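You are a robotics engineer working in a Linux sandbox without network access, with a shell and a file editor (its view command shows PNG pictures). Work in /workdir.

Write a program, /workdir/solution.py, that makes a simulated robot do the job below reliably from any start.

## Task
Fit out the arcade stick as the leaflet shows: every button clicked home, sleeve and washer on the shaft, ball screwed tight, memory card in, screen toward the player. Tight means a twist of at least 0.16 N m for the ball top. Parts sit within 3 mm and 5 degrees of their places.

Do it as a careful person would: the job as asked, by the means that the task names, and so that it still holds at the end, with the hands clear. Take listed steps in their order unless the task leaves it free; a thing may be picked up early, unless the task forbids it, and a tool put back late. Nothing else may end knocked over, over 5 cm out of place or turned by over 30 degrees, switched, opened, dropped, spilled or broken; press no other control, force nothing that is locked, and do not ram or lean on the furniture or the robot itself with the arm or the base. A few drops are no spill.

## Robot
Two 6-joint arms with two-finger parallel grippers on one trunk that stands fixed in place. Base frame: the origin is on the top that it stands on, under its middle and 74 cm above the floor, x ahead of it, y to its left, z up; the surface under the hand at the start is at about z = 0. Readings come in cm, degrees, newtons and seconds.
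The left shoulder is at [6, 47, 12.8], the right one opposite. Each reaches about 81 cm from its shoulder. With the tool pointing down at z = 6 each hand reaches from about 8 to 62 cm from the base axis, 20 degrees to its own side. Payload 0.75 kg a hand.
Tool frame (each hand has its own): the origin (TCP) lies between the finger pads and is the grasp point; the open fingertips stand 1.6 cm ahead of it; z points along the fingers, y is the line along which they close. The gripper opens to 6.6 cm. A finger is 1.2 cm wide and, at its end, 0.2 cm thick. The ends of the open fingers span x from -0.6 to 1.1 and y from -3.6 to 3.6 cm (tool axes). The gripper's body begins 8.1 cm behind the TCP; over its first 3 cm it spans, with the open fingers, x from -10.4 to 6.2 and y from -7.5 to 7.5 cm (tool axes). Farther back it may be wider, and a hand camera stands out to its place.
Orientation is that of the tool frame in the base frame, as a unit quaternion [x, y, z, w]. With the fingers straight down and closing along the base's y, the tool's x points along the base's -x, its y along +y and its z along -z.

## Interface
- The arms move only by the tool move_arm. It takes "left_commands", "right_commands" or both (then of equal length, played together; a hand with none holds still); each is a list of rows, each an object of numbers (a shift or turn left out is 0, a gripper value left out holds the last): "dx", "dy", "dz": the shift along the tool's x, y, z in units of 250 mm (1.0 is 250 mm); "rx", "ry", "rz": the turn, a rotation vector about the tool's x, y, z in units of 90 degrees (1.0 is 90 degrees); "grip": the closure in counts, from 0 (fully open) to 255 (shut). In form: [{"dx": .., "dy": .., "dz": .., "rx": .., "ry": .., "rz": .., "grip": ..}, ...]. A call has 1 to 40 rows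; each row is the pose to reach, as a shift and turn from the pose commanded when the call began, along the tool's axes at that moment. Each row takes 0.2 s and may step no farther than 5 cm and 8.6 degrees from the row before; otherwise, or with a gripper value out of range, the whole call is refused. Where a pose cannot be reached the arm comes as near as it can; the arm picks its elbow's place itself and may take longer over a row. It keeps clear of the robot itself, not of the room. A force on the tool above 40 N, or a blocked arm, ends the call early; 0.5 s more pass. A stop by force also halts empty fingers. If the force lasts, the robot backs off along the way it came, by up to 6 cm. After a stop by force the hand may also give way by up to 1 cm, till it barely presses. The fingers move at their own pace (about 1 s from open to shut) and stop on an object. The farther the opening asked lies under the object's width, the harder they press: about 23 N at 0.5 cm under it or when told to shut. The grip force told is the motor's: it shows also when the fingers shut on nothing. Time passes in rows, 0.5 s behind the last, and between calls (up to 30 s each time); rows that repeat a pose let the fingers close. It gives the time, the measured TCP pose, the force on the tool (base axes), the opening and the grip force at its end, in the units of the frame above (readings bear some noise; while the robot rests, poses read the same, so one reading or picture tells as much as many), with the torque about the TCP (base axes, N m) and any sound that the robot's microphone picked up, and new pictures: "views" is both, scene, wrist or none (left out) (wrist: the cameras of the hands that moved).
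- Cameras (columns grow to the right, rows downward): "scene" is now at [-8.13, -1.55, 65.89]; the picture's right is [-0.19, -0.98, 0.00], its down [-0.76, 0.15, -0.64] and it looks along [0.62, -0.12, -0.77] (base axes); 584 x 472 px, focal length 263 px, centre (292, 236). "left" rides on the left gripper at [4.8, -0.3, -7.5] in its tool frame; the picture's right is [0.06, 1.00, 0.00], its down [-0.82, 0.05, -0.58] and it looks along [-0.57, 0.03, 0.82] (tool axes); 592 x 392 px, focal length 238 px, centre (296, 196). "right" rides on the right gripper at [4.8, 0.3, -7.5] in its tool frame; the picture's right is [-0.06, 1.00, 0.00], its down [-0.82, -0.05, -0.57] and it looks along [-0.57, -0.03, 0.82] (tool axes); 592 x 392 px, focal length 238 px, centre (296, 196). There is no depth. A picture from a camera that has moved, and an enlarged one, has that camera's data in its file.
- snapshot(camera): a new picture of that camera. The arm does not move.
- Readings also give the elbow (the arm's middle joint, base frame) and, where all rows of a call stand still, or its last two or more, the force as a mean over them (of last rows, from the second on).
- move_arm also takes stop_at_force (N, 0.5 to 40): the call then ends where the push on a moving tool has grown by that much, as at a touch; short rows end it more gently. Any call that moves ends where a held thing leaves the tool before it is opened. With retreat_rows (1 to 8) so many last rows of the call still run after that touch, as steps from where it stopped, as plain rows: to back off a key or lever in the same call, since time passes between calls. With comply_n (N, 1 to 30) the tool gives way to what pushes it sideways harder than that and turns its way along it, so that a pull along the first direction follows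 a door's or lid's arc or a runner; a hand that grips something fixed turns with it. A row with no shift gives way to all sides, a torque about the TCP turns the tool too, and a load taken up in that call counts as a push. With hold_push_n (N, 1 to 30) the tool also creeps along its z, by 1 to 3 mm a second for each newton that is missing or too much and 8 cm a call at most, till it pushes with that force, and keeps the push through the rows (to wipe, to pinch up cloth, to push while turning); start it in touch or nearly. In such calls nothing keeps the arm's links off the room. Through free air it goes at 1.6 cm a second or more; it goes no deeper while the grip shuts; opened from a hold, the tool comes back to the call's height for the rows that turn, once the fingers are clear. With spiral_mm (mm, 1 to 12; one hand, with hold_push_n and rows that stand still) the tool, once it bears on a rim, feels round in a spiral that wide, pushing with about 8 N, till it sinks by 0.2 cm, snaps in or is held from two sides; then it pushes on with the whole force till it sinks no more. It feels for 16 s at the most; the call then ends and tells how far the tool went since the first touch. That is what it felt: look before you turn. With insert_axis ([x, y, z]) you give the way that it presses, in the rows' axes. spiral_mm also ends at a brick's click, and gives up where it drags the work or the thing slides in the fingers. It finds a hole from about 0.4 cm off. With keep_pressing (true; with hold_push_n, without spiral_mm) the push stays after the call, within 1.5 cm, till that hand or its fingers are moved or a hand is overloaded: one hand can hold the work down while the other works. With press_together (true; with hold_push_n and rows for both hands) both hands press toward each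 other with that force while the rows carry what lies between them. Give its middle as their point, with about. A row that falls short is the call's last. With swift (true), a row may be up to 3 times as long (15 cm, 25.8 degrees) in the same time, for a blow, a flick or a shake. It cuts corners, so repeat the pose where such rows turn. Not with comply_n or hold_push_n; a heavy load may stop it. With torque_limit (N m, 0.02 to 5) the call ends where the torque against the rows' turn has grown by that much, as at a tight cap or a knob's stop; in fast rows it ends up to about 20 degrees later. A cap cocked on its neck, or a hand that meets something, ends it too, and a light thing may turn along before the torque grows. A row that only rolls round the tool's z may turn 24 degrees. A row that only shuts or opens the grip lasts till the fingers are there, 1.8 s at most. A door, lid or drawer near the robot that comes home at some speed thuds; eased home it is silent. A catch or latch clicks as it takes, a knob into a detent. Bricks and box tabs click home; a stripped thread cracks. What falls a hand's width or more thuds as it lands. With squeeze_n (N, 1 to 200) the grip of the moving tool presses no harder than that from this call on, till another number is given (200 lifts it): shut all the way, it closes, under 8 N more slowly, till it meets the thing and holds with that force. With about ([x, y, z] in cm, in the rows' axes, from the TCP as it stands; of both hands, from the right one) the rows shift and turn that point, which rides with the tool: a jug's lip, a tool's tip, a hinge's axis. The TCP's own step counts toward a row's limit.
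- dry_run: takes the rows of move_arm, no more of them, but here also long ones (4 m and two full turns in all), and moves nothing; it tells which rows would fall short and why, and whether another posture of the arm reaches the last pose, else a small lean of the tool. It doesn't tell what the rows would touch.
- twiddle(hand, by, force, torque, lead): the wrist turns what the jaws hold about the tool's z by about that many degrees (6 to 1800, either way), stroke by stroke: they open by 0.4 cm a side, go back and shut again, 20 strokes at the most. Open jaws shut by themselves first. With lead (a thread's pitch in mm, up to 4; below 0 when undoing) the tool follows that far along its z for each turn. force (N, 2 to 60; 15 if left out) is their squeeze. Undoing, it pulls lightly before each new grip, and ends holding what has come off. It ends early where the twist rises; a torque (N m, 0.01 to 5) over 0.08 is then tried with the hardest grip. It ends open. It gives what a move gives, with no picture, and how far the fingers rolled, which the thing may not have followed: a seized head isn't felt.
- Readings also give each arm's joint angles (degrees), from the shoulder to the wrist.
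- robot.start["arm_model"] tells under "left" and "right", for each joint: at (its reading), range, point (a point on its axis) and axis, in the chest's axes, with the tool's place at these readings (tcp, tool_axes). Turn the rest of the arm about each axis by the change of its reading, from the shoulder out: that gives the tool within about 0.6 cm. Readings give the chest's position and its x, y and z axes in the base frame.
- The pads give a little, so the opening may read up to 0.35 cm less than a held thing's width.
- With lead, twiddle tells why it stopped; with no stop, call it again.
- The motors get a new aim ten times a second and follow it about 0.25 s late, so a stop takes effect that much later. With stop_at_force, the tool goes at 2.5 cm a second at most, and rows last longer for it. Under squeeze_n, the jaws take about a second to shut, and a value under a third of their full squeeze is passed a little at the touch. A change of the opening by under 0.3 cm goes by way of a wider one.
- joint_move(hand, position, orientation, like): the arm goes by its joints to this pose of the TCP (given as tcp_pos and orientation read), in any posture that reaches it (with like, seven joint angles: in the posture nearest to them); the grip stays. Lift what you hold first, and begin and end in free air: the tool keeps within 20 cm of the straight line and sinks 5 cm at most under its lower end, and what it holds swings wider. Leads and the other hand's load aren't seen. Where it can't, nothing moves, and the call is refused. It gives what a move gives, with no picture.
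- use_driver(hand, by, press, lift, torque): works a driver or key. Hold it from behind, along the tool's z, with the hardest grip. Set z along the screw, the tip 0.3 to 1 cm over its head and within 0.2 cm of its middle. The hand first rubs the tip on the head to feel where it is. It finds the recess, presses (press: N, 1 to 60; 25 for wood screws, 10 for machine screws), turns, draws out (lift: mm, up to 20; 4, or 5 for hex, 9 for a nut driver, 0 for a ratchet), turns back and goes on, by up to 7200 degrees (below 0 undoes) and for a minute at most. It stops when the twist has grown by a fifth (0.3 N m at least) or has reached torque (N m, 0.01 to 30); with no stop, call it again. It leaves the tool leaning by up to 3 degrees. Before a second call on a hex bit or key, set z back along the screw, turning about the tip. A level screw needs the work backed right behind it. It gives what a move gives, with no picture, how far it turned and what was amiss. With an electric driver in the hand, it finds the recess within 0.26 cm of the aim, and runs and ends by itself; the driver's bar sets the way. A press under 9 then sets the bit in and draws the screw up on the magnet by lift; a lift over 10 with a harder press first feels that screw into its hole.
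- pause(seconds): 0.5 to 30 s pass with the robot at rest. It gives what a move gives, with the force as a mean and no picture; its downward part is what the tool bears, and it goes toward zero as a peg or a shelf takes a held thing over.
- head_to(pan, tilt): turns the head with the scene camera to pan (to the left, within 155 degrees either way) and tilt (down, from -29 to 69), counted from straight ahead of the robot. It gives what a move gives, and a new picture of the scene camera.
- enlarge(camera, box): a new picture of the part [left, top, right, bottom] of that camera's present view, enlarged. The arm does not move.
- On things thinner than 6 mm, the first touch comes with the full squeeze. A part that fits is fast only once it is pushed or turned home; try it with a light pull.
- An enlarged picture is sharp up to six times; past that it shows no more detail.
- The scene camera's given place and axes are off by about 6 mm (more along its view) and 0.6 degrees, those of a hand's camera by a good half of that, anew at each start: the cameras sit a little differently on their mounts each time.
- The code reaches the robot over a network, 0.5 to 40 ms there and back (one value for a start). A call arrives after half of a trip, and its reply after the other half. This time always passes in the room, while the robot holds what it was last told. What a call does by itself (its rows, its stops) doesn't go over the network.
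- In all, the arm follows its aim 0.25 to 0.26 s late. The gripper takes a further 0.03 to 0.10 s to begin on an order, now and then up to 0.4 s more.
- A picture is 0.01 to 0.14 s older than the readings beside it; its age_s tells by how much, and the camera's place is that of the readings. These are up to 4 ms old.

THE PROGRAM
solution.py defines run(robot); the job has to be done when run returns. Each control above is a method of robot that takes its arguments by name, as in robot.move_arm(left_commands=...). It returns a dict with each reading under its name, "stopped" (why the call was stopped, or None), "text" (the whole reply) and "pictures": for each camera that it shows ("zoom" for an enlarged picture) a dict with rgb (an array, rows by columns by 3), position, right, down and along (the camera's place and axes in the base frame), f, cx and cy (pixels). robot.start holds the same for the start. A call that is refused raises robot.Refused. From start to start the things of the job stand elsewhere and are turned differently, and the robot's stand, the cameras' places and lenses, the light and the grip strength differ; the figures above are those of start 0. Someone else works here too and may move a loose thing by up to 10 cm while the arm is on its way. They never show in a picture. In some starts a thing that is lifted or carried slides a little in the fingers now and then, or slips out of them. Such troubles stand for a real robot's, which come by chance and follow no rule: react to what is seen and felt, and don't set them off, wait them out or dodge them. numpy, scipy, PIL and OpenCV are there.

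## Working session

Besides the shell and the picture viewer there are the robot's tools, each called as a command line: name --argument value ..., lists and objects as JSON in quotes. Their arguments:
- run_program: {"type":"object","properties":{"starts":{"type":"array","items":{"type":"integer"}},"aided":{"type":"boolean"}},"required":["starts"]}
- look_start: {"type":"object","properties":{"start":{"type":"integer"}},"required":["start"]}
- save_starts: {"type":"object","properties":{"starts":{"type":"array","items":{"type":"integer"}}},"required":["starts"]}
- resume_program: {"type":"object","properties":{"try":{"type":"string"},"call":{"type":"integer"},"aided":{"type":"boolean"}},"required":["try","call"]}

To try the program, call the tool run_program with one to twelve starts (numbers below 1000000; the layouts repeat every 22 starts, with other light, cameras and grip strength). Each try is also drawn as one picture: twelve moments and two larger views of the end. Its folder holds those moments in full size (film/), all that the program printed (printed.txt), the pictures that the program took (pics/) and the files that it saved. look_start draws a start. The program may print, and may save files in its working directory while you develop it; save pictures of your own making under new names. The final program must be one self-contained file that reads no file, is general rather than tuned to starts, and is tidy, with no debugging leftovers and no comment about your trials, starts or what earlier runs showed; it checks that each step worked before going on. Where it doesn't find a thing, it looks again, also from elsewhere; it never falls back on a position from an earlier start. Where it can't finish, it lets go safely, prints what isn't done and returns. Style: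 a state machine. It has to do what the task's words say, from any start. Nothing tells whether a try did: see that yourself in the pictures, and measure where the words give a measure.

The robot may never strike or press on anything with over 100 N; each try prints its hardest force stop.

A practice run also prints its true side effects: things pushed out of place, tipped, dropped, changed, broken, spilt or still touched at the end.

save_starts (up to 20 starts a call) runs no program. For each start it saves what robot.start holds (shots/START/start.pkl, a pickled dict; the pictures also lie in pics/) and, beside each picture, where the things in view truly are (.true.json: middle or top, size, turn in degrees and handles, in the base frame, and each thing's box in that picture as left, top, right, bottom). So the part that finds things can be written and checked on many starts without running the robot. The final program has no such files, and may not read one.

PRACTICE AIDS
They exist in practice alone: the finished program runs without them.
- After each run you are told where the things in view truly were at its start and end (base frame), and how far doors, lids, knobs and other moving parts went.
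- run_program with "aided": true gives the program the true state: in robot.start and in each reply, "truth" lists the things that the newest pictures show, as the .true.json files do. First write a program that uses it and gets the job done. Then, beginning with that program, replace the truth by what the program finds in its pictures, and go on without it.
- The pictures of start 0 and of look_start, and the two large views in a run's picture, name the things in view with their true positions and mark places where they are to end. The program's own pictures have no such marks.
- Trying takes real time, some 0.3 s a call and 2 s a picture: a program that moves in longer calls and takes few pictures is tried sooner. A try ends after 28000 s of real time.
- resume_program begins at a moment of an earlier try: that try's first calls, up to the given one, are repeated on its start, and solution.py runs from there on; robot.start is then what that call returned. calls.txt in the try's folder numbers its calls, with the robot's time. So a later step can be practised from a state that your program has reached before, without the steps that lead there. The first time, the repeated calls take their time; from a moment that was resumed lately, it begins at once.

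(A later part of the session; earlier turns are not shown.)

```bash
cd /workdir && cat src/70_job.py
```

```text
# ---------------------------------------------------------------- the job

PARKING = {"left": pointing_down((30, 44, 26), 0), "right": pointing_down((30, -47, 26), 0)}
HEAD_POSES = ((-20, 58), (-8, 54), (-32, 62))
# Heights of a part's foot over the panel: clear of its seat, at the seat's mouth, surely in it, and when let go.
INSERTIONS = {"button": (0, 0, -0.15, -0.9), "card": (0, 0, -0.15, -3.3), "sleeve": (SHAFT_TOP, 2.7, 2.48, 0.3),
              "washer": (SHAFT_TOP, 2.6, 2.22, 0.8), "ball": (SHAFT_TOP, SHAFT_TOP, 3.38, 3.38)}
LIGHT_SQUEEZE, FULL_SQUEEZE = 8, 200
AROUND_BALL = 2 * BALL_RADIUS + 1.2
TIGHT = 0.3  # N m as the wrist reads it, which includes its own friction


class State(Enum):
    PREPARE = auto()
    SURVEY = auto()
    SEARCH = auto()
    CHOOSE = auto()
    CALIBRATE = auto()
    EXAMINE = auto()
    GRASP = auto()
    PUT_DOWN = auto()
    CARRY = auto()
    INSERT = auto()
    PRESS = auto()
    THREAD = auto()
    SCREW = auto()
    TIGHTEN = auto()
    CHECK = auto()
    RECOVER = auto()
    FINISH = auto()
    DONE = auto()


# How often a state may come round for one part before the job is given up.
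PATIENCE = {state: 20 for state in State} | {State.CHOOSE: 80, State.SEARCH: 40, State.INSERT: 30}


class Job:
    """The state machine. The method named after a state does that step and returns the next state."""

    def __init__(self, robot):
        self.robot, self.bench = robot, Bench()
        self.eyes = Eyes(robot, self.bench)
        self.arms = Arm(robot, "left"), Arm(robot, "right")
        self.arm = self.arms[1]
        self.begin(STEPS[0])

    def begin(self, part):
        self.part = part
        self.plan = None  # where the tool is going
        self.hold = None  # the pose of the part in the tool's frame, while it is held
        self.examined = False  # whether it is known which way the loose part faces
        self.failures = []  # the plans that did not work
        self.misses = 0  # how often in a row the fingers shut without getting it
        self.misfits = 0  # how often it was laid down again because it would not go in
        self.losses = 0  # how often it was not where it was thought to be
        self.last_seen = None  # where it was last, once it has been taken or lost
        self.threaded = self.tight = False
        self.visits = Counter()

    def run(self):
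        state = State.PREPARE
        while state is not State.DONE:
            self.visits[state] += 1
            if self.visits[state] > PATIENCE[state]:
                print(f"{self.part.name}: no progress in {state.name}")
                state = State.DONE if state is State.FINISH else State.FINISH
                continue
            note("==", state.name, self.part.name, self.arm.side, self.arm.reply["clock"])  #dev
            checkpoint(self, state)  #dev
            try:
                state = getattr(self, state.name.lower())()
            except (Blocked, self.robot.Refused, *UNUSABLE_PICTURE) as trouble:
                print(f"{self.part.name}: {state.name} was cut short ({trouble})")
                note("!! blocked", trouble, "" if isinstance(trouble, Blocked) else __import__("traceback").format_exc())  #dev
                self.failures.append(self.plan)
                state = State.FINISH if state is State.FINISH else State.RECOVER
        left = ", ".join(part.name for part in self.bench.unfitted)
        print(f"Not done: {left}" if left else "The arcade stick is fitted out.")

    # ---- finding the next part

    def prepare(self):
        for arm in self.arms:
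            arm.jump(PARKING[arm.side])
        return State.SURVEY

    def survey(self):
        self.park()
        found = self.eyes.survey(*HEAD_POSES[(self.visits[State.SURVEY] - 1) % len(HEAD_POSES)])
        note("survey", found, {p.name[:6]: P(T)[:3].round(1).tolist() for p, T in self.bench.loose.items()})  #dev
        return State.CHOOSE if found else State.SURVEY

    def search(self):
        """Looks at one more of the places that the scene camera sees badly, nearest to the part's last place first."""
        around_case = [(0, 13), (-9, 13), (9, 13), (-18, 0), (18, 0), (-7, 0), (7, 0), (-7, -13), (7, -13)]
        places = [*(apply(self.bench.case, [*place, 0])[:2] for place in around_case),
                  *itertools.product((48, 30, 14), (-52, -35, -17, 0, 17)), (2, -28), (2, 20)]
        if self.last_seen is not None:
            places = sorted([self.last_seen[:2], *places], key=lambda place: norm(place - self.last_seen[:2]))
        place = np.array([*places[(self.visits[State.SEARCH] - 1) % len(places)], PANEL_HEIGHT])
        plan = self.best(plan for arm in self.arms for plan in viewpoints(self.bench, arm, place))
        if plan is None:
            return State.SEARCH
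        if not self.employ(plan.arm):
            self.visits[State.SEARCH] -= 1
            return State.CALIBRATE
        self.travel(plan.tool, FULL_OPENING)
        self.eyes.update_parts(self.arm, self.eyes.hand_view(self.arm), place)
        return State.CHOOSE if self.visits[State.SEARCH] % 10 or self.part in self.bench.loose else State.SURVEY

    def choose(self):
        """Picks the arm and the grasp: one that can fit the part, or else one that can lay it down better."""
        bench, part = self.bench, self.part
        if part not in bench.loose:
            return State.SEARCH if self.visits[State.SURVEY] else State.SURVEY
        if part in (CARD, BALL) and not self.examined:
            return State.EXAMINE
        poses = [bench.loose[part]]
        if part is SLEEVE and tilt_of(poses[0]) > 60:
            poses.append(twin(part, poses[0]))
        plans = [plan for arm in self.arms for pose in poses for plan in grasps(bench, arm, part, pose)]
        spots, weighed, least, self.plan = free_spots(bench, part), set(), np.inf, None
        for plan in sorted(plans, key=self.price):
            manner = (plan.arm, *plan.hold[:3, 0 if part is CARD else 2:3].round(1).flat)
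            if self.price(plan) < least and manner not in weighed:
                weighed.add(manner)
                cost = self.price(plan) + self.onward(plan, plan.hold, spots, least - self.price(plan))[0]
                if cost < least:
                    least, self.plan = cost, plan
        if self.plan is None:
            return self.lose()
        bench.loose[part] = self.plan.pose
        note("choose", round(least, 1), self.plan.arm.side, round(self.plan.cost, 1), P(self.plan.tool))  #dev
        return State.GRASP if self.employ(self.plan.arm) else State.CALIBRATE

    def calibrate(self):
        arm, shots = self.arm, []
        over = self.bench.case[:3, 3] + 11 * UP
        spread = 55 if norm(over - arm.shoulder) < 58 else 40
        for yaw in arm.bearing(over) + np.array([-spread, 0, spread]) * (1.2 - 0.2 * self.visits[State.CALIBRATE]):
            self.travel(within_reach(arm, pointing_down(over, yaw) @ shift(5), 57), FULL_OPENING)
            shots.append((arm.q, self.robot.snapshot(camera=arm.side)["pictures"][arm.side]))
        agreeing = self.eyes.calibrate(arm, shots)
        arm.calibrated = agreeing >= (3 if self.visits[State.CALIBRATE] < 3 else 2)
        return State.CHOOSE if agreeing else State.SURVEY

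    def examine(self):
        """Finds out which way the card's screen or the ball's hole faces; from all sides, once it has been moved."""
        bench, part, pose = self.bench, self.part, self.bench.loose[self.part]
        point = apply(pose, 4.5 * UP) if part is CARD else part.middle(pose)
        sides = [-pose[:3, 1], pose[:3, 1]] if part is CARD else [UP]
        if self.last_seen is None:
            looks = [sides]
        else:
            sides += sorted(ring(1, 0, 4), key=lambda side: side @ pose[:3, 2]) if part is BALL else []
            looks = [[side] for side in sides if side[2] > -0.5]
        for look in looks:
            self.plan = self.best(plan for arm, side in itertools.product(self.arms, look)
                                  for plan in viewpoints(bench, arm, point, side))
            if self.plan is None:
                return self.lose()
            if not self.employ(self.plan.arm):
                self.examined = False
                return State.CALIBRATE
            self.travel(self.plan.tool, FULL_OPENING)
            view = self.eyes.hand_view(self.arm)
            if not self.eyes.locate(self.arm, view, part, wide=True):
                continue
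            if norm(part.middle(bench.loose[part]) - part.middle(pose)) > 3:
                return State.EXAMINE
            view = self.eyes.close_up(self.arm, view, apply(bench.loose[part], part.corners))
            shown, bench.loose[part] = (with_screen if part is CARD else with_hole)(view, bench.loose[part])
            note("examined", shown, round(heading(bench.loose[part][:, 0])), bench.loose[part][:3, 2], tru(self.arm, part))  #dev
            self.examined = True
            if shown:
                return State.CHOOSE
        if part is BALL and self.misfits:  # its hole lies aslant, on the side that the camera cannot get round to
            beyond = unit(point[:2] - self.arm.shoulder[:2])
            bench.loose[part], self.misfits = ball_facing(part.middle(bench.loose[part]), np.r_[beyond, -0.7]), 0
        return State.CHOOSE if self.examined else self.lose()

    # ---- taking it

    def grasp(self):
        bench, arm, part, plan = self.bench, self.arm, self.part, self.plan
        self.travel(within_reach(arm, shift(z=3) @ plan.tool @ shift(z=-3)), FULL_OPENING)
        for height in (2.2, 0.4):
            if not self.eyes.locate(arm, self.eyes.hand_view(arm), part, wide=height > 1):
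                return self.lose()
            if norm(part.middle(bench.loose[part]) - part.middle(plan.pose)) > 2.5:
                self.examined = False
                return State.CHOOSE
            plan = cheapest(replace(option, cost=option.cost + change / 5)
                            for option in grasps(bench, arm, part, bench.loose[part])
                            if (change := norm(rotvec_of(inv(plan.tool) @ option.tool))) < 20)
            if plan is None:
                return State.CHOOSE
            arm.glide(shift(z=height) @ plan.tool, opening=plan.opening)
        arm.aim(np.zeros(3), plan.tool[:3, 3], 0.08)
        arm.lower(np.zeros(3), plan.tool[2, 3] - 0.25 * (self.misses % 4))
        arm.grip(0, squeeze_n=FULL_SQUEEZE)
        hold = inv(arm.pose) @ plan.pose
        note("gripped", P(arm.pose) - P(plan.tool), arm.opening, round(width_in(part, hold), 2), "hold", P(hold))  #dev
        if abs(arm.opening + 0.15 - width_in(part, hold)) > 0.55:
            self.let_go(plan.opening)
            self.failures.append(plan)
            self.misses += 1
            return State.CHOOSE if self.misses % 3 else self.lose()
        self.hold, self.last_seen, self.misses = hold, bench.loose.pop(part)[:3, 3], 0
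        arm.glide(shift(z=3) @ plan.tool)
        return self.next_with_part() if self.check_hold(self.eyes.hand_view(arm)) else State.RECOVER

    def put_down(self):
        bench, arm, part = self.bench, self.arm, self.part
        plan = placing(bench, arm, part, self.hold, free_spots(bench, part))
        if plan is None:
            raise Blocked("no place to lay it down")
        self.travel(shift(z=3) @ plan.tool)
        view = self.eyes.hand_view(arm)
        if not self.check_hold(view):
            return State.RECOVER
        self.eyes.update_parts(arm, view, plan.pose[:3, 3], pieces_at(part, arm.pose @ self.hold))
        if solids_on(bench).clearance(apply(plan.pose, part.corners)) < 0.5:
            return State.PUT_DOWN
        goal = plan.pose @ inv(self.hold)
        arm.glide(shift(z=0.6) @ goal)
        self.descend(shift(z=-0.8) @ goal, 0.3)
        bench.loose[part], self.examined = arm.pose @ self.hold, False
        note("put", P(bench.loose[part]), bench.loose[part][:3, 2])  #dev
        self.let_go(plan.opening)
        return State.CHOOSE

    # ---- fitting it

    def carry(self):
        self.plan = self.best(fittings(self.bench, self.arm, self.part, self.hold))
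        if self.plan is None:
            return State.PUT_DOWN
        note("carry", round(self.plan.cost, 1), P(self.plan.tool), self.arm.joints(self.plan.tool))  #dev
        self.travel(within_reach(self.arm, self.tool_at(INSERTIONS[self.part.kind][0] + 2.2)))
        return self.look_at_work(close=False) or State.INSERT

    def insert(self):
        """One try at bringing the held part into or onto its seat."""
        arm, part = self.arm, self.part
        clear, mouth, entered, free = INSERTIONS[part.kind]
        arm.glide(self.tool_at(clear + 0.6))
        if (detour := self.look_at_work(close=True)):
            return detour
        if clear > mouth or norm((self.tool_at(mouth + 0.55) - arm.pose)[:3] * [4, 4, 4, 1]) > 0.3:
            arm.glide(self.tool_at(mouth + 0.55), 0.3)
        foot = self.hold[:3, 3]
        arm.aim(foot, apply(self.tool_at(mouth), foot), 0.07 if part.kind == "button" else 0.05)
        note("aimed", self.at())  #dev
        arm.lower(foot, apply(self.tool_at(entered - 0.25), foot)[2])
        note("lowered", self.at(), arm.force, tru(arm, part))  #dev
        for _ in range(3):
            if self.foot_over_seat()[2] > entered:
                arm.sweep(self.tool_at(self.foot_over_seat()[2]))
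                arm.glide(self.tool_at(entered - 0.2), 0.3)
                note("swept", self.at(), arm.force, tru(arm, part))  #dev
        if part is WASHER and (detour := self.look_at_work(close=True)):  # the sleeve's rim may have tipped it
            return detour
        note("tipped", tilt_of(inv(self.bench.case) @ arm.pose @ self.hold), tru(arm, part))  #dev
        if self.foot_over_seat()[2] > entered + 0.08 or tilt_of(inv(self.bench.case) @ arm.pose @ self.hold) > 16:
            return self.try_again()
        if part is BALL:
            return State.THREAD
        down = self.descend(self.tool_at(max(free, (inv(self.bench.case) @ self.plan.pose)[2, 3])), 0.5)
        if not down and (part is CARD or self.foot_over_seat()[2] > mouth - 0.6):
            return self.try_again()
        seen = self.eyes.update_case(self.eyes.hand_view(arm))
        note("in", seen, self.at(), arm.force, tru(arm, part))  #dev
        if seen and norm(self.foot_over_seat()[:2]) > 0.8:
            return State.RECOVER
        self.let_go(self.plan.opening)
        self.bench.cover(part)
        return State.PRESS if part.kind in ("button", "card") else State.CHECK

    def press(self):
        """Pushes a button till it clicks, or the card till it bottoms."""
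        arm, part = self.arm, self.part
        self.plan = self.best(pressings(self.bench, arm, part))
        if self.plan is None:
            raise Blocked("no way to press it")
        arm.glide(shift(z=3) @ self.plan.tool, 2, opening=FULL_OPENING)
        view, seat = self.eyes.hand_view(arm), self.bench.seat(part)
        if not self.eyes.update_case(view) or self.eyes.over_seat(view, part, 0.4, 0.5) is None:
            return State.CHECK
        tool = shift(*(self.bench.seat(part) - seat)[:3, 3]) @ self.plan.tool
        arm.glide(shift(z=2.2) @ tool, opening=0)
        arm.sounds = ""
        arm.glide(shift(z=0.3) @ tool, 0.5)
        step = arm.joints(shift(z=-0.25) @ tool) - arm.joints(tool)
        for _ in range(16):
            note("press", (arm.pose - tool)[:3, 3], arm.force, arm.sounds)  #dev
            if arm.force[2] > (10 if part is CARD or "snap" in arm.sounds else 28):
                break
            arm.play([arm.command + step * (2 if arm.force[2] < 3 else 1)])
        home = part is CARD or "snap" in arm.sounds or self.visits[State.PRESS] > 2
        arm.glide(shift(z=3) @ tool)
        return State.CHECK if home else State.PRESS

    def thread(self):
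        """Gives the ball its first turn, pressed lightly onto the stud, and looks whether it sits on it."""
        arm = self.arm
        start = shift(z=-0.2) @ arm.pose
        arm.follow([arm.joints(start @ spin([0, 0, angle], self.hold[:3, 3]))
                    for angle in np.linspace(0, FIRST_STROKE, 17)], opening=0, squeeze_n=LIGHT_SQUEEZE)
        view = self.eyes.hand_view(arm)
        self.eyes.update_case(view)
        if not self.check_hold(view):
            return State.RECOVER
        note("first stroke", self.at(), arm.force, tru(arm, BALL))  #dev
        self.threaded = self.foot_over_seat()[2] < SHAFT_TOP - 0.1 and norm(self.foot_over_seat()[:2]) < 0.4
        if self.threaded:
            self.hold = None
            return State.SCREW
        arm.grip(0, squeeze_n=FULL_SQUEEZE)
        return State.CARRY

    def screw(self):
        """One stroke of the wrist, with a grip so light that the pads slide once the ball is down."""
        arm, height = self.arm, self.regrip_ball(-150, LIGHT_SQUEEZE)
        if height is None:
            return State.CHECK
        if height > 0.5:
            arm.lower(np.zeros(3), arm.pose[2, 3] - 0.15)
        arm.roll(300)
        note("stroke", arm.twist, arm.force, tru(arm, BALL))  #dev
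        return State.TIGHTEN if height < 0.08 or arm.twist > 0.13 or self.visits[State.SCREW] > 9 else State.SCREW

    def tighten(self):
        """Turns the ball by small steps with the full grip till the twist is there."""
        if self.regrip_ball(-30, FULL_SQUEEZE) is None:
            return State.CHECK
        twists = []
        while len(twists) < 16 and np.sum(np.array(twists) > TIGHT) < 3:
            self.arm.roll(2.5)
            twists.append(self.arm.twist)
        note("twists", np.array(twists), self.arm.sounds, tru(self.arm, BALL))  #dev
        self.tight = sorted(twists)[-3] > 0.8 * TIGHT
        if not self.tight:
            return State.SCREW
        self.let_go(AROUND_BALL)
        return State.CHECK

    def check(self):
        """Looks whether the part sits in its place, and goes on to the next one."""
        bench, arm, part = self.bench, self.arm, self.part
        if self.visits[State.CHECK] % 2:
            arm.grip(FULL_OPENING)
        elif (plan := cheapest(viewpoints(bench, arm, apply(bench.case, [*part.seat[:2], 0])))):
            self.travel(plan.tool)
        view = self.eyes.hand_view(arm)
        height = self.eyes.over_seat(view, part, 0, 0.3) if self.eyes.update_case(view) else None
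        note("check", height, tru(arm, part))  #dev
        if height is not None and part is BALL and not self.tight:
            self.travel(pinch(BALL, bench.seat(BALL) @ shift(z=4), arm.bearing(bench.seat(BALL)[:, 3]), 0))
            return State.SCREW
        if height is not None and height < (0.3 if part is CARD else 0.22):
            bench.fitted.append(part)
            if not bench.unfitted:
                return State.FINISH
            self.begin(bench.unfitted[0])
            return State.CHOOSE
        if self.visits[State.CHECK] % 2:
            return State.CHECK
        if height is not None and part.kind in ("button", "card") and self.visits[State.CHECK] % 6:
            return State.PRESS
        self.last_seen, self.threaded = bench.seat(part)[:3, 3], False
        return self.lose()

    # ---- when things go wrong, and the end

    def recover(self):
        """Gets clear after a move was cut short or the part has left the fingers."""
        arm, seat = self.arm, self.bench.seat(self.part)
        if self.threaded:
            return State.SCREW
        if not self.holding():
            with suppress(Blocked):
                arm.grip(arm.opening + 2 * RELEASE_GAP)
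            self.hold = None
        here = arm.pose
        arm.jump(within_reach(arm, shift(z=4.5 if here[2, 3] < 20 else 1) @ here))
        if self.check_hold(self.eyes.hand_view(arm)):
            return self.next_with_part()
        self.hold, self.last_seen = None, here[:3, 3]
        if self.part not in self.bench.loose and norm((here - seat)[:2, 3]) < 3:
            self.bench.cover(self.part)
            return State.CHECK
        return self.lose()

    def finish(self):
        if self.hold is not None and self.visits[State.FINISH] < 4:
            self.put_down()
            return State.FINISH
        if self.threaded and self.arm.opening < 2 * BALL_RADIUS + 0.5:
            self.let_go(AROUND_BALL)
        self.park()
        return State.DONE

    # ---- what the states share

    def price(self, plan):
        """A plan's cost, with that of changing arms and of being like plans that did not work."""
        alike = sum(norm(rotvec_of(inv(failure.tool) @ plan.tool)) < 18 for failure in self.failures if failure)
        change = (plan.arm is not self.arm) + (plan.arm.side == "left") * (2 - plan.arm.calibrated)
        return plan.cost + change + 1.5 * alike

    def best(self, plans):
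        return min(plans, key=self.price, default=None)

    def onward(self, grasp, hold, spots, bound=np.inf):
        """The cost of the best thing to do with the part after a grasp, and the state that does it.

        The card and the ball are fitted only after they have been examined standing upright."""
        bench, part, options = self.bench, self.part, [(np.inf, State.PUT_DOWN)]
        if part not in (CARD, BALL) or tilt_of(grasp.pose) < 10:
            options += [(plan.cost, State.CARRY) for plan in fittings(bench, grasp.arm, part, hold)]
        if min(bound, *(cost for cost, _ in options)) > 5 and (plan := placing(bench, grasp.arm, part, hold, spots)):
            options.append((plan.cost + 5, State.PUT_DOWN))
        return min(options, key=lambda option: option[0])

    def next_with_part(self):
        return self.onward(self.plan, self.hold, free_spots(self.bench, self.part))[1]

    def try_again(self):
        """Another try at inserting, or after several a new grasp."""
        if self.visits[State.INSERT] % 3:
            return State.CARRY
        self.misfits += 1
        return State.PUT_DOWN

    def lose(self):
        """Forgets where the part is, so that it is looked for anew: mostly by the scene camera first."""
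        if self.part in self.bench.loose:
            self.last_seen = self.bench.loose.pop(self.part)[:3, 3]
        self.bench.cover()
        self.failures.append(self.plan)
        self.hold, self.examined, self.losses = None, False, self.losses + 1
        return State.SURVEY if self.losses % 3 else State.SEARCH

    def employ(self, arm):
        """Makes an arm the working one, with the other out of the way; False if it is yet to be calibrated."""
        if arm is not self.arm:
            self.park()
            self.arm = arm
        return arm.calibrated

    def park(self):
        parking = PARKING[self.arm.side]
        if norm((self.arm.pose - parking)[:3, 3]) > 3:
            self.travel(shift(z=-4) @ parking, FULL_OPENING if self.hold is None else None)
            self.arm.jump(parking)

    def travel(self, goal, opening=None):
        points = [finger_points(max(self.arm.opening, opening or 0)), HAND_BODY]
        if self.hold is not None:
            points.append(apply(self.hold, self.part.corners[::1 + len(self.part.corners) // 60]))
        path = route(self.bench, self.arm, goal, np.vstack(points), 7.5 if self.hold is None else 4)
        path = maybe_drop(self, path)  #dev
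        self.arm.follow(path, opening=opening)

    def descend(self, goal, step):
        """Goes straight down to a pose in short steps; False if something bears the tool before."""
        drop = self.arm.pose[2, 3] - goal[2, 3]
        for height in np.linspace(drop, 0, int(np.ceil(drop / step)) + 1)[1:] if drop > 0.1 else ():
            self.arm.glide(shift(*height * self.bench.case[:3, 2]) @ goal, 0.3)
            note("  down", round(height, 2), round(self.arm.pose[2, 3] - goal[2, 3] - height, 2), self.arm.force)  #dev
            if self.arm.pose[2, 3] - goal[2, 3] - height > 0.35:
                return False
        return True

    def let_go(self, opening):
        self.arm.grip(opening)
        self.hold = None
        self.arm.glide(within_reach(self.arm, shift(z=3.5) @ self.arm.pose, 60))

    def regrip_ball(self, roll, squeeze):
        """Lets go of the ball on its stud, turns the wrist to that angle and grips anew.

        Gives how far the ball has yet to go down, or None if it is not there."""
        arm = self.arm
        arm.grip(AROUND_BALL)
        arm.roll(roll - arm.command[5])
        note("free twist", arm.twist)  #dev
        view = self.eyes.hand_view(arm)
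        height = self.eyes.over_seat(view, BALL, 0.3, 0.3) if self.eyes.update_case(view) else None
        if height is None:
            self.let_go(AROUND_BALL)
            return None
        goal = pinch(BALL, self.bench.seat(BALL) @ shift(z=height), heading(-arm.pose[:, 0]), 0)
        if norm((goal - arm.pose)[:2, 3]) > 0.5:
            self.travel(shift(z=3.5) @ goal)
        if norm((goal - arm.pose)[:3, 3] * [1, 1, 0.4]) > 0.12:
            arm.glide(goal)
        arm.grip(0, squeeze_n=squeeze)
        return height

    def tool_at(self, height):
        """The tool pose that brings the held part's foot to that height over the panel, in line with its seat."""
        yaw = 0 if self.part is CARD else heading((inv(self.bench.case) @ self.plan.pose)[:, 0])
        return self.bench.case @ shift(*self.part.seat[:2], height) @ turn("z", yaw) @ inv(self.hold)

    def foot_over_seat(self):
        """Where the held part's foot is: beside its seat's axis, and over the panel."""
        return (inv(self.bench.case @ shift(*self.part.seat[:2])) @ self.arm.pose @ self.hold)[:3, 3]

    def holding(self):
        return self.hold is not None and self.arm.opening > 0.6 * width_in(self.part, self.hold)

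    def check_hold(self, view):
        """Measures how the part lies in the fingers; False if it has left them."""
        if not self.holding():
            return False
        hold, share = self.eyes.held(self.arm, view, self.part, self.hold)
        note("held", P(hold), round(share, 2), self.arm.opening); keep_held(self.arm, hold, self.part)  #dev
        if share > 0.4:
            self.hold = hold
        return True

    def look_at_work(self, close):
        """Measures the case and the held part anew; gives the state to go to if the way down is not free."""
        arm, seat = self.arm, self.bench.seat(self.part)
        view = self.eyes.hand_view(arm)
        if not self.eyes.update_case(view):
            self.park()
            self.eyes.scene(*HEAD_POSES[0])
            return State.CARRY
        if close:
            view = self.eyes.close_up(arm, view, apply(arm.pose @ self.hold, self.part.corners))
        if not self.check_hold(view):
            return State.RECOVER
        if norm((self.bench.seat(self.part) - seat)[:3, 3]) > 1.5 or posture_cost(arm, self.tool_at(self.part.seat[2])) == np.inf:
            return State.CARRY
        return None
    def at(self): return P(inv(self.bench.case @ shift(*self.part.seat[:2])) @ self.arm.pose @ self.hold)  #dev


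def run(robot):
    robot = Log(robot)  #dev
    Job(robot).run()
```

```bash
cd /workdir && cat src/30_parts.py src/60_eyes.py
```

```text
# ---------------------------------------------------------------- the parts
# A part's frame lies in the middle of its foot, with z up when it is fitted.


def lathe(*profile):
    return np.vstack([ring(radius, z) for radius, z in profile])


def block(half_x, half_y, low, high):
    return np.array(list(itertools.product((-half_x, half_x), (-half_y, half_y), (low, high))), float)


def loft(*profile):
    """A solid through rectangles with rounded corners, each given by its half sides and its height."""
    corner = ring(0.1, 0, 8) @ turn("z", 22.5)[:3, :3]
    return np.vstack([corner + np.sign(corner) * [x - 0.092, y - 0.092, 0] + [0, 0, z] for x, y, z in profile])


@dataclass(frozen=True, eq=False)
class Part:
    name: str
    kind: str
    colour: str
    pieces: tuple  # corners of convex pieces
    rests: tuple  # the poses in which it can lie on a level surface, the upright one first
    seat: tuple  # where its foot belongs, in the case's frame

    @cached_property
    def corners(self):
        return np.vstack(self.pieces)

    @cached_property
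    def faces(self):
        """For each piece, the planes that bound it."""
        return [np.unique(ConvexHull(piece).equations.round(5), axis=0) for piece in self.pieces]

    @property
    def height(self):
        return self.corners[:, 2].max()

    @property
    def radius(self):
        return self.corners[:, 0].max()

    def middle(self, pose):
        return apply(pose, [0, 0, BALL_MIDDLE if self.kind == "ball" else self.height / 2])


def make_part(name, kind, colour, pieces, rests, seat=()):
    lying = [shift(z=-apply(rest, np.vstack(pieces))[:, 2].min()) @ rest for rest in rests]
    return Part(name, kind, colour, tuple(pieces), (np.eye(4), *lying), seat)


def make_button(colour):
    r = 1.375 if colour in SMALL else 1.675
    pieces = [lathe((r - 0.335, 0), (r - 0.19, 0.25), (r - 0.19, BUTTON_DEPTH)),
              lathe((r, BUTTON_DEPTH), (r, 2.42), (r - 0.1, 2.55)),
              lathe((r - 0.45, 2.55), (r - 0.45, 2.845), (r - 0.55, 2.95))]
    return make_part(f"{colour} button", "button", colour, pieces, [turn("y", a) for a in (85, 136, 180)],
                     (*HOLES[colour], -BUTTON_DEPTH))


BUTTON_DEPTH = 2.2
BALL_RADIUS, BALL_MIDDLE = 1.75, 1.55
BUTTONS = [make_button(colour) for colour in ("purple", "white", "blue", "green", "yellow", "red", "pink", "orange")]
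CARD = make_part("memory card", "card", "white",
                 [loft((2.25, 0.7, 0), (2.35, 0.8, 0.32), (2.35, 0.8, 6.52), (2.28, 0.73, 6.6))],
                 [turn("x", 90), turn("y", 90)], (*SLOT, -3.6))
SLEEVE = make_part("sleeve", "sleeve", "black", [lathe((0.7, 0), (0.7, 2.6))], [turn("y", 90)], (*SHAFT, 0))
WASHER = make_part("washer", "washer", "red", [lathe((1.9, 0), (1.9, 0.2))], [], (*SHAFT, 0))
BALL = make_part("ball top", "ball", "red",
                 [lathe(*[(BALL_RADIUS * np.sin(a), BALL_MIDDLE + BALL_RADIUS * np.cos(a))
                          for a in np.linspace(0, np.arccos(-BALL_MIDDLE / BALL_RADIUS), 22)])], [], (*SHAFT, 2.7))
STEPS = [*BUTTONS, CARD, SLEEVE, WASHER, BALL]
HOLDER = make_part("peg holder", "holder", "black", [block(2.6, 8.2, 0, 0.8)], [])
PEGS, PEG_SHOULDER, PEG_TOP = (-5.6, 0, 5.6), 1.8, 2.4
LEAFLET_CORNERS = np.array([[0, -21, 0], [0, 21, 0], [13.5, 21, 26.5], [13.5, -21, 26.5]])
CASE_CORNERS = block(*PANEL_HALF, -PANEL_HEIGHT, 0)

# ---------------------------------------------------------------- seeing the parts

MAT_COLOUR = np.array([95, 126, 112], np.float32)
HUES = {"red": (3, 11, 0.33), "orange": (24, 10, 0.5), "yellow": (48, 14, 0.5), "green": (130, 13, 0.42),
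        "blue": (220, 20, 0.45), "purple": (270, 22, 0.33), "pink": (337, 14, 0.2),
        "mat": (155, 25, 0.15), "screen": (88, 20, 0.24)}


def mat_balance(rgb):
    """The colour gains that give the mat its usual colour."""
    r, g, b = rgb[::3, ::3].reshape(-1, 3).T
    mat = (g > 1.12 * r) & (g < 1.7 * r) & (g > 0.95 * b) & (b > 0.85 * r) & (g > 55)
    return MAT_COLOUR / np.percentile(np.c_[r, g, b][mat], 60, axis=0).astype(np.float32)


def coloured(view, colour):
    """Which pixels of a colour-balanced view have that colour."""
    hue, saturation, value = cv2.split(cv2.cvtColor(cv2.GaussianBlur(view.rgb, (0, 0), 0.9), cv2.COLOR_RGB2HSV))
    if colour == "black":
        return (value < 61) | (value < 85) & (saturation < 0.13)
    if colour == "white":
        tinted = (hue < 122) | (hue > 330) | (hue > 180) & (value > 160)
        return (value > 60) & (saturation < np.where(tinted, 0.2, np.where(value > 170, 0.1, 0.03)))
    middle, width, least = HUES[colour]
    return (np.abs((hue - middle + 180) % 360 - 180) < width) & (saturation * np.minimum(value / 40, 1) > least)


def grown(mask, margin):
    return cv2.dilate(mask.astype(np.uint8), np.ones((2 * margin + 1,) * 2)) > 0


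def without_specks(mask, margin):
    return grown(~grown(~mask, margin), margin)


def hull_of(mask):
    hull = np.zeros(mask.shape, np.uint8)
    if mask.any():
        cv2.fillConvexPoly(hull, cv2.convexHull(cv2.findNonZero(mask.astype(np.uint8))), 1)
    return hull > 0


def silhouette(view, pieces, grow=0):
    """Which pixels these convex pieces cover."""
    mask = np.zeros(view.rgb.shape[:2], np.uint8)
    for piece in pieces:
        depth = view.depth(piece)
        front, back = piece[depth > 1], piece[depth <= 1]
        if len(front) and len(back):
            share = (depth[depth > 1, None] - 1) / (depth[depth > 1, None] - depth[depth <= 1])
            front = np.vstack([front, *(front[:, None] + share[..., None] * (back - front[:, None]))])
        if len(front):
            hull = cv2.convexHull(view.project(front).astype(np.float32))
            cv2.fillConvexPoly(mask, np.round(hull * 4).astype(np.int32), 1, shift=2)
    return grown(mask, grow)


def pieces_at(part, pose):
    return [apply(pose, piece) for piece in part.pieces]


def outline(view, part, pose):
    """Points on the part that lie on its outline in the picture, and the outward normals there."""
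    pieces = pieces_at(part, pose)
    hulls = [piece[cv2.convexHull(view.project(piece).astype(np.float32), returnPoints=False)[:, 0]] for piece in pieces]
    flats = [view.project(hull) for hull in hulls]
    sides = [np.roll(flat, -1, 0) - flat for flat in flats]
    outward = [unit(side[:, ::-1] * [1, -1]) for side in sides]
    points, normals = [], []
    for k, hull in enumerate(hulls):
        way = np.r_[0, np.cumsum(norm(sides[k], axis=1))]
        at = np.interp((np.arange(64) + 0.5) * way[-1] / 64, way, np.arange(len(way)))
        i = np.minimum(at.astype(int), len(hull) - 1)
        on = hull[i] + (at - i)[:, None] * (np.roll(hull, -1, 0) - hull)[i]
        free = np.ones(len(on), bool)
        for other in set(range(len(hulls))) - {k}:
            free &= ((view.project(on)[:, None] - flats[other]) * outward[other]).sum(2).max(1) > 0
        points.append(on[free])
        normals.append(outward[k][i][free])
    return np.vstack(points), np.vstack(normals)


def match_outline(view, belief, pixels, normals, reach):
    """Looks across an outline for where the part's colour ends: where that was found, and the places."""
    ticks = np.arange(-reach - 3, reach + 3.1, 0.5)
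    profile = sample(belief, pixels[:, None] + normals[:, None] * ticks[:, None])
    mean = cv2.blur(profile, (5, 1))
    drop = mean[:, 2:-10] - mean[:, 10:-2]
    best = (drop + 0.1 * (profile[:, 5:-7] - profile[:, 7:-5]) - 0.2 * np.abs(ticks[6:-6]) / reach).argmax(1)
    edge = pixels + normals * ticks[best + 6, None]
    colours = sample(view.rgb, edge[:, None] + normals[:, None] * np.linspace(-2.5, 2.5, 11)[:, None])
    change = colours[:, 0] - colours[:, -1]
    share = ((colours - colours[:, -1:]) * change[:, None]).sum(2) / ((change ** 2).sum(1)[:, None] + 1)
    edge += normals * np.clip(5.5 * (share.clip(0, 1).mean(1) - 0.5), -1.5, 1.5)[:, None]
    return (drop[np.arange(len(best)), best] > 0.7) & (norm(change, axis=1) > 15) & view.shows(pixels, 3), edge


def fit_outline(view, belief, part, pose, spread, reaches):
    """Moves a pose, within a spread of shifts and turns, onto the outline; also gives the share that fits."""
    start, pivot, x = pose, part.middle(pose), np.zeros(6)

    def motion(y):
        return shift(*y[:3]) @ spin(y[3:], pivot)

    for reach in reaches:
        points, normals = outline(view, part, pose)
        found, targets = match_outline(view, belief, view.project(points), normals, reach)
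        if found.sum() < 8:
            return pose, 0.0
        points = apply(inv(motion(x)), points[found])

        def residuals(y):
            return ((view.project(apply(motion(y), points)) - targets[found]) * normals[found]).sum(1)

        x = robust_fit(residuals, spread, reach / 3, x, 2)
        pose = motion(x) @ start
    return pose, float((1 / (1 + (residuals(x) / 0.7) ** 2)).sum() / len(found))


def edge_strength(slopes, pixels, normals):
    """How sharply the colour changes across an outline, for each row of pixel positions."""
    return norm(sample(slopes[0], pixels) * normals[:, :1] + sample(slopes[1], pixels) * normals[:, 1:], axis=2)


def refine(view, part, pose, spread):
    """Searches within a spread of shifts and turns for the pose whose outline lies on the picture's edges."""
    pivot, spread = part.middle(pose), np.asarray(spread, float)
    grain = max(1.0, 0.02 * view.focal / norm(pivot - view.eye))
    soft, sharp = (cv2.GaussianBlur(view.rgb, (0, 0), blur * grain) for blur in (1.5, 0.7))
    coarse, fine, plain = (np.gradient(image, axis=(1, 0))
                           for image in (1.5 * grain * np.log(soft + 25), 0.7 * grain * np.log(sharp + 25), sharp))

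    def motion(x):
        return shift(*x[:3]) @ spin(x[3:], pivot)

    x, draws = np.zeros(6), np.random.default_rng(0).normal(size=(2000, 6)) * np.linspace(0, 1.5, 2000)[:, None] ** 0.5
    for width in (1, 0.4, 0.15):
        points, normals = outline(view, part, motion(x) @ pose)
        steps = width * spread * draws
        moved = points + steps[:, None, :3] + np.cross(np.radians(steps[:, None, 3:]), points - pivot)
        score = np.tanh(edge_strength(coarse, view.project(moved), normals) / 0.12).mean(1)
        x = x + steps[np.argmax(score - 0.008 * (((x + steps) / spread) ** 2).sum(1))]
    for reach in (4, 2.5, 1.5):
        points, normals = outline(view, part, motion(x) @ pose)
        ticks = np.linspace(-1, 1, 41)[:, None]
        pixels = view.project(points) + normals * (reach * grain * ticks)[..., None]
        strength = edge_strength(fine, pixels, normals)
        close = np.abs(ticks - ticks[strength.argmax(0), 0]) * reach < 0.9
        best = (edge_strength(plain, pixels, normals) * close).argmax(0)
        targets = pixels[best, np.arange(len(best))]
        found = (strength.max(0) > 0.025) & (np.abs(ticks[best, 0]) < 1) & view.shows(targets, 2)
        points = apply(inv(motion(x)), points)

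        def residuals(y):
            return ((view.project(apply(motion(y), points)) - targets) * normals).sum(1)[found]

        x = robust_fit(residuals, spread, reach * grain / 3, x, 2)
    return motion(x) @ pose, float((np.abs(residuals(x)) < 0.8 * grain).sum() / len(found))


def play_of(part, pose):
    """By how many degrees a part may slant otherwise than in the pose in which it was recognised."""
    return 5 if part is WASHER and pose[2, 3] < 1.2 or part.kind == "button" and abs(pose[2, 2]) < 0.95 else 0.01


def settled(view, part, pose, guess):
    """A fitted pose, slid along the line of sight to the height of the guess; on the case that is not known."""
    middle, height = part.middle(pose), part.middle(guess)[2]
    return pose if height > 4 else shift(*(view.at_height(view.project(middle), height) - middle)) @ pose


def refine_lying(view, part, guess, spread):
    """Refines, within that many cm, the pose of a part that lies on something level."""
    slant = play_of(part, guess)
    pose, share = refine(view, part, guess, [spread, spread, 0.25, slant, slant, 0.01 if part is BALL else 2 + 5 * spread])
    return settled(view, part, pose, guess), share


def overlap(view, belief, part, pose):
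    """How well the part's silhouette covers the pixels of its colour and no others (0 to 1)."""
    cover = silhouette(view, pieces_at(part, pose))
    if part is WASHER:
        cover &= ~silhouette(view, [apply(pose, ring(0.75, 0.2))])
    hit, hidden = (cover & (belief == 1)).sum(), (cover & (belief == 0.5)).sum()
    return hit / ((belief == 1).sum() + (cover & (belief == 0)).sum() + 0.15 * hidden + 1)


def shading(view, belief, part, pose):
    """How much of the light and shade in a patch the part's surface explains (1 at most)."""
    if part is SLEEVE:  # it is blacker than shadows are
        return min(1.0, (55 - np.median(view.rgb[belief == 1].max(1))) / 25)
    pixels = np.argwhere(~grown(belief < 1, 1))
    pixels = pixels[::len(pixels) // 500 + 1]
    eye, rays = apply(inv(pose), view.eye), view.rays(pixels[:, ::-1]) @ pose[:3, :3]
    depth, normals = np.full(len(rays), np.inf), np.zeros((len(rays), 3))
    for planes in part.faces:
        rate = rays @ planes[:, :3].T
        way = -(planes @ [*eye, 1]) / (rate + 1e-12)
        entry = np.where(rate < 0, way, -np.inf)
        hit = entry.max(1) < np.minimum(depth, np.where(rate > 0, way, np.inf).min(1))
        depth[hit], normals[hit] = entry.max(1)[hit], planes[entry.argmax(1)[hit], :3] @ pose[:3, :3].T
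    light, normals = view.rgb[tuple(pixels[depth < np.inf].T)].max(1), normals[depth < np.inf]
    if len(light) < 30:
        return 0.0
    lamps = np.c_[np.ones(len(light)), normals[:, 2] + 1, (normals @ ring(0.6, 0.8, 6).T).clip(0)]
    return 1 - nnls(lamps, light)[1] ** 2 / (len(light) * light.var() + 1)


def cropped(view, low, high):
    """A part of a view, and the slices that cut it out."""
    low, high = np.maximum(low, 0).astype(int), np.minimum(high, view.size).astype(int)
    window = np.s_[low[1]:high[1], low[0]:high[0]]
    return View(view.rgb[window], view.pose, view.focal, view.centre - low), window


def blobs(view, mask, gap):
    """Each patch of a mask, and each group of patches with small gaps: a small view, its slices and the patch."""
    known = set()
    for margin in (0, gap):
        _, labels, stats, _ = cv2.connectedComponentsWithStats(grown(mask, margin).astype(np.uint8))
        for label, (x, y, width, height, _) in enumerate(stats):
            pad = 12 + max(width, height) // 2
            small, window = cropped(view, [x - pad, y - pad], [x + width + pad, y + height + pad])
            patch = (labels[window] == label) & mask[window]
            if patch.sum() > 40 and (x + margin, patch.sum()) not in known:
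                known.add((x + margin, patch.sum()))
                yield small, window, ~without_specks(~patch, gap)


@dataclass
class Sighting:
    score: float
    part: Part
    pose: np.ndarray


ALL = []  #dev
def explain(view, belief, part, floor, leeway):
< truncated lines 318-383 >
...iew.focal / norm(middle - view.eye)
    round_side = refine(view, BALL, ball_facing(middle, away), [0.2] * 3 + [0.01] * 3)[0]
    within = silhouette(view, pieces_at(BALL, round_side))
    red, green, _ = cv2.split(cv2.GaussianBlur(view.rgb, (0, 0), 0.8))
    disc = cv2.getStructuringElement(cv2.MORPH_ELLIPSE, (int(scale) | 1,) * 2)
    around = cv2.morphologyEx(red * ~grown(~within, 2), cv2.MORPH_CLOSE, disc)
    dark = red < 0.75 * np.minimum(around, np.percentile(red[within], 80)) - 3
    signs = within & dark & (red > 1.2 * green) | without_specks(within & coloured(view, "mat"), 1)
    _, _, stats, centres = cv2.connectedComponentsWithStats(signs.astype(np.uint8))
    for label in np.argsort(-stats[:, 4]):
        if 0.015 < stats[label, 4] / scale ** 2 < 0.6:
            ray = view.rays(centres[label])
            offset = np.cross(ray, np.cross(ray, BALL.middle(round_side) - view.eye))
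            return True, ball_facing(middle, offset - ray * np.sqrt(max(0, BALL_MIDDLE ** 2 - offset @ offset)))
    return False, pose if angle_between(pose[:3, 2], away) > 65 else ball_facing(middle, -UP)


def find_leaflet(view):
    """The pose of the leaflet's lower edge, from where white paper borders on the mat."""
    paper = cv2.GaussianBlur(coloured(view, "white").astype(np.float32) - coloured(view, "mat"), (0, 0), 1.2)
    a, b, c, d = LEAFLET_CORNERS
    edge = np.vstack([np.linspace(a, b, 30), np.linspace(a, d, 40)[1:10], np.linspace(b, c, 40)[1:10]])
    inward = 0.5 * np.repeat([unit(d - a), [0, 1, 0], [0, -1, 0]], [30, 9, 9], 0)
    spots = np.array(list(itertools.product(np.arange(38, 66, 0.4), np.arange(-34, 12, 0.8), [0])))
    guesses = []
    for yaw in range(-20, 21, 2):
        inner, outer = (spots[:, None] + apply(turn("z", yaw), edge + s * inward) for s in (1, -1))
        score = (sample(paper, view.project(inner)) - sample(paper, view.project(outer))).mean(1)
        guesses.append((score.max(), shift(*spots[score.argmax()]) @ turn("z", yaw)))
    return max(guesses, key=lambda guess: guess[0])[1]


def inside(pose, half, point):
    return bool(np.all(np.abs(apply(inv(pose), point)[:2]) < half))


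class Bench:
    """What is known of where things are."""

    def __init__(self):
        self.case = self.leaflet = self.holder = None
        self.loose = {}
        self.fitted = []
        self.marks = Marks()

    def cover(self, *parts):
        """Notes that these parts, besides the fitted ones, hide their seats."""
        self.marks = Marks([part.seat[:2] for part in (*self.fitted, *parts)])

    @property
    def unfitted(self):
        return [part for part in STEPS if part not in self.fitted]

    def seat(self, part):
        return self.case @ shift(*part.seat)

    def floors(self, part, point):
        """The heights of what a part may lie on at that point."""
        if inside(self.case, PANEL_HALF, point):
            return [PANEL_HEIGHT]
        if part is not HOLDER and self.holder is not None and inside(self.holder, HOLDER.corners.max(0)[:2], point):
            return [HOLDER.height] + [PEG_SHOULDER] * (part is WASHER)
        behind = apply(inv(self.leaflet), point)
        on_bench = -12 < point[0] < 70 and -59 < point[1] < (24.5 if point[0] > 18 else 36)
        on_bench &= norm([point[0] - 6, abs(point[1]) - 47]) > 11 and norm(point[:2]) > 6
        on_bench &= behind[0] < 0 or abs(behind[1]) > 21
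        return [0.0] + [PEG_SHOULDER] * (part is WASHER and self.holder is None) if on_bench else []

    def masks(self, view, colour, screened):
        """Which pixels may belong to a loose part of that colour, of which it cannot be told, and a small margin."""
        grow = int(0.25 * view.focal / norm(view.eye - self.case[:3, 3])) + 1
        case = silhouette(view, [apply(self.case, CASE_CORNERS)], grow)
        others = np.any([without_specks(coloured(view, hue), 2) for hue in HOLES if hue != colour], 0)
        mask = coloured(view, colour)
        fitted = [piece for part in self.fitted if part.colour == colour
                  for piece in pieces_at(part, self.seat(part))[part.kind == "button":]]
        alike = silhouette(view, fitted, grow) | screened
        if colour in ("white", "black"):
            mat = coloured(view, "mat")
            panel = silhouette(view, [apply(self.case, block(*PANEL_HALF - 0.4, 0, 0))])
            leaflet = silhouette(view, [apply(self.leaflet, LEAFLET_CORNERS)], 2 * grow)
            alike |= (case | leaflet | ~hull_of(without_specks(mat, 2 * grow))) & ~panel
            if colour == "white":
                mask |= grown(without_specks(coloured(view, "screen"), 1), 2 * grow) & ~mat & ~others
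                mask &= ~panel | (view.rgb[..., 1] > 100)
            else:
                dark = [apply(self.case, ring(1.6, 0) + [*centre, 0]) for centre in HOLES.values()]
                dark.append(apply(self.case, block(14, 2.5, 0, 0) + [0, 6.5, 0]))
                dark += [] if self.holder is None else [apply(self.holder, HOLDER.corners)]
                alike |= silhouette(view, dark, grow)
                mask &= ~panel | (cv2.GaussianBlur(view.rgb[..., 2], (0, 0), 0.9) < 48)
        return without_specks(mask & ~alike, grow // 2), alike | grown(others, 2), case, grow

    def recognise(self, view, parts, leeway, screened=False, near=None):
        """The poses of those of these parts that a colour-balanced view shows.

        Near a point, only 12 cm around it count, and parts are rather taken to be where they were."""
        sightings = []
        for colour in {part.colour for part in parts}:
            mask, unclear, case, gap = self.masks(view, colour, screened)
            for small, window, patch in blobs(view, mask, gap):
                centroid = np.argwhere(patch).mean(0)[::-1]
                for part, floor in itertools.product(parts, (0.0, HOLDER.height, PEG_SHOULDER, PANEL_HEIGHT)):
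                    spot = small.at_height(centroid, floor + part.height / 2)
                    moved = 0 if near is None or part not in self.loose else norm(spot - part.middle(self.loose[part]))
                    wanted = part.colour == colour and moved < 12 and (near is None or norm(spot - near) < 12)
                    if wanted and floor in self.floors(part, spot):
                        hidden = unclear[window] | mask[window] | case[window] & (floor < PANEL_HEIGHT)
                        seen = explain(small, np.maximum(patch, np.float32(0.5) * hidden), part, floor, leeway)
                        sightings.append(replace(seen, score=seen.score - 0.13 * np.clip(moved - 1.5, 0, 3)))
        found = {}
        for seen in sorted((seen for seen in sightings if seen.score > 0.9), key=lambda seen: -seen.score):
            ray = unit(seen.part.middle(seen.pose) - view.eye)
            if seen.part not in found and all(norm(np.cross(ray, part.middle(pose) - view.eye)) > 2
                                              for part, pose in found.items() if part.colour == seen.part.colour):
                found[seen.part] = seen.pose
        self.sightings = sightings  #dev
        return found


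# ---------------------------------------------------------------- looking

WORK_AREA = np.array([[0, 24, 0], [56, 24, 0], [60, -60, 0], [14, -60, 0], [-2, -38, 0]], float)
UNUSABLE_PICTURE = (IndexError, ValueError, cv2.error)  # what a picture with nothing in it may give rise to


class Eyes:
    """Keeps what is known of the bench up to date from the cameras."""

    def __init__(self, robot, bench):
        self.robot, self.bench = robot, bench

    def enlarged(self, camera, view, low, high):
        box = np.r_[np.maximum(low, 0), np.minimum(high, view.size)].astype(int).tolist()
        return self.robot.enlarge(camera=camera, box=box)["pictures"]["zoom"]

    def scene(self, pan, tilt):
        """A plain and a sharp view of the bench, both set right by the case; None if that is not found."""
        whole = View.of(self.robot.head_to(pan=pan, tilt=tilt)["pictures"]["scene"])
        pixels = whole.project(WORK_AREA).clip(0, whole.size)
        middle, size = (pixels.min(0) + pixels.max(0)) / 2, whole.size * max(np.ptp(pixels, axis=0) / whole.size) / 2
        corners = [middle + size * step for step in itertools.product((-1, 0), repeat=2)]
        sharp = stitched(whole, [View.of(self.enlarged("scene", whole, c - 1, c + size + 2)) for c in corners])
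        case = self.bench.marks.find_case(sharp, shift(*WORK_AREA.mean(0)[:2], PANEL_HEIGHT), 22, range(0, 360, 3), 4)
        if case is None:
            return None
        fix = spin(0.6 * swing(case[:3, 2], UP), whole.eye)
        ray = (fix @ case)[:3, 3] - whole.eye
        fix = shift(*(ray * ((PANEL_HEIGHT - whole.eye[2]) / ray[2] - 1))) @ fix
        self.bench.case, gains = levelled(fix @ case), mat_balance(sharp.rgb)
        return [View(view.rgb * gains, fix @ view.pose, view.focal, view.centre) for view in (whole, sharp)]

    def survey(self, pan, tilt):
        """Finds the case, the leaflet, the holder and the loose parts with the scene camera."""
        bench, views = self.bench, self.scene(pan, tilt)
        if views is None:
            return False
        bench.leaflet = find_leaflet(views[0])
        bench.holder = None
        bench.holder = bench.recognise(views[1], [HOLDER], 0.1).get(HOLDER)
        bench.loose.update(bench.recognise(views[1], bench.unfitted, 0.1))
        return True

    def calibrate(self, arm, shots):
        """Finds an arm's camera mount and joint offsets from (joint readings, picture) pairs over the case.

        Gives the number of pictures that agree with the result."""
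        images = [View.of(picture).rgb for _, picture in shots]
        lightest = np.max([*images, self.robot.start["pictures"][arm.side]["rgb"]], 0)
        mount, share = mount_from_fingers(replace(View.of(shots[0][1]), rgb=lightest, pose=arm.given_mount))
        arm.mount, arm.balance = mount, mat_balance(np.vstack(images))
        sightings = []
        for q, picture in shots:
            view = arm.view_of(picture)
            case = self.bench.marks.find_case(view, self.bench.case, 11, range(-21, 22, 3), 12)
            if case is not None:
                sightings.append((q, inv(view.pose) @ case))
                if norm((case - self.bench.case)[:2, 3]) > 2.5:
                    self.bench.case = levelled(case)

        def residuals(x):
            case = levelled(self.bench.case) @ shift(*x[9:11]) @ turn("z", x[11])
            errors = [inv(case) @ arm.forward(q + x[:6]) @ shift(*x[12:]) @ spin(x[6:9], UP) @ mount @ seen
                      for q, seen in sightings]
            return np.concatenate([np.r_[error[:3, 3], 0.25 * rotvec_of(error)] for error in errors])

        if len(sightings) < 2 or share < 0.6:
            return 0
        x = None
        for scale in (0.5, 0.2, 0.1):
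            x = robust_fit(residuals, [2, 2.5, 2.5, 7, 7, 7, 0.7, 0.7, 0.7, 1.5, 1.5, 2, 1, 1], scale, x)
        arm.offsets, arm.mount = x[:6], spin(x[6:9], UP) @ mount
        note('calib', arm.side, x, 'mount', mount[:3, 3], share, 'res', np.abs(residuals(x)).reshape(-1, 6).max(1))  #dev
        return int((np.abs(residuals(x)).reshape(-1, 6).max(1) < 0.25).sum())

    def hand_view(self, arm):
        view = arm.view_of(self.robot.snapshot(camera=arm.side)["pictures"][arm.side])
        view.rgb *= arm.balance
        return view

    def close_up(self, arm, view, points):
        """An enlarged view of some points with a margin around them."""
        pixels = view.project(points)
        half = view.size * min(0.5, max(1 / 10, *(0.5 * np.ptp(pixels, axis=0) + 22) / view.size))
        middle = np.clip((pixels.min(0) + pixels.max(0)) / 2, half, view.size - half)
        zoom = arm.view_of(self.enlarged(arm.side, view, middle - half, middle + half))
        zoom.rgb *= arm.balance
        return zoom

    def update_case(self, view):
        """Measures the case's pose anew; False if it is not seen about where it was."""
        case = self.bench.marks.find_case(view, self.bench.case, 3, range(-6, 7, 3), 4)
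        if case is None or norm((case - self.bench.case)[:3, 3]) > 3:
            note("case lost", case is None)  #dev
            return False
        self.bench.case = case
        return True

    def update_parts(self, arm, view, near, held=None):
        """Recognises the loose parts around a point in a hand camera's view, past the pieces that are held.

        Gives, for each part found, the share of its outline that agrees."""
        bench, screened, shares = self.bench, finger_mask(arm, view) | silhouette(view, held or [], 6), {}
        for part, pose in bench.recognise(view, bench.unfitted[held is not None:], 0.3, screened, near).items():
            pose, share = refine_lying(view, part, pose, 0.2)
            if share > 0.4:
                bench.loose[part], shares[part] = turned_like(part, pose, bench.loose.get(part, pose)), share
        return shares

    def locate(self, arm, view, part, wide):
        """Updates a loose part's pose, widely or closely; False if the view does not show the part."""
        pose, share = refine_lying(view, part, self.bench.loose[part], 0.7 if wide else 0.2)
        rival = self.update_parts(arm, view, pose[:3, 3]).get(part, 0) if wide else 0
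        note("locate", wide, round(rival, 2), round(share, 2), P(pose), tru(arm, part))  #dev
        if share > max(rival + 0.05, 0.5 if wide else 0.4):
            self.bench.loose[part] = pose
            return True
        return rival > 0

    def held(self, arm, view, part, hold):
        """The pose of a part in the fingers (tool frame), and the share of its outline that agrees."""
        view = View(view.rgb, arm.mount, view.focal, view.centre)
        spread = np.array([0.35, 0.06, 0.35, *{BALL: [0.01] * 3, WASHER: [1, 12, 1]}.get(part, [1, 5, 1])])
        fit = refine(view, part, hold, spread)
        return fit if fit[1] > 0.65 else max(fit, refine(view, part, hold, 2.2 * spread), key=lambda option: option[1])

    def over_seat(self, view, part, height, leeway):
        """How high a part, expected at about that height, stands over its seat; None if it is not seen there."""
        hidden = max(0, -part.seat[2] - height)
        shown = replace(part, pieces=tuple(np.maximum(piece, [-9, -9, hidden]) for piece in part.pieces))
        pose, share = refine(view, shown, self.bench.seat(part) @ shift(z=height), [0.04, 0.04, leeway, 0.5, 0.5, 0.5])
        note("over_seat", P(inv(self.bench.seat(part)) @ pose), round(share, 2))  #dev
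        return (inv(self.bench.seat(part)) @ pose)[2, 3] if share > (0.5 if part in (CARD, SLEEVE, BALL) else 0.62) else None


def finger_mask(arm, view):
    """Which pixels of a hand camera's view the fingers cover."""
    points = finger_points(arm.opening)
    fingers = [points[s * points[:, 1] > 0] for s in (-1, 1)]
    return silhouette(View(view.rgb, arm.mount, view.focal, view.centre), fingers, int(view.focal / 100))
```

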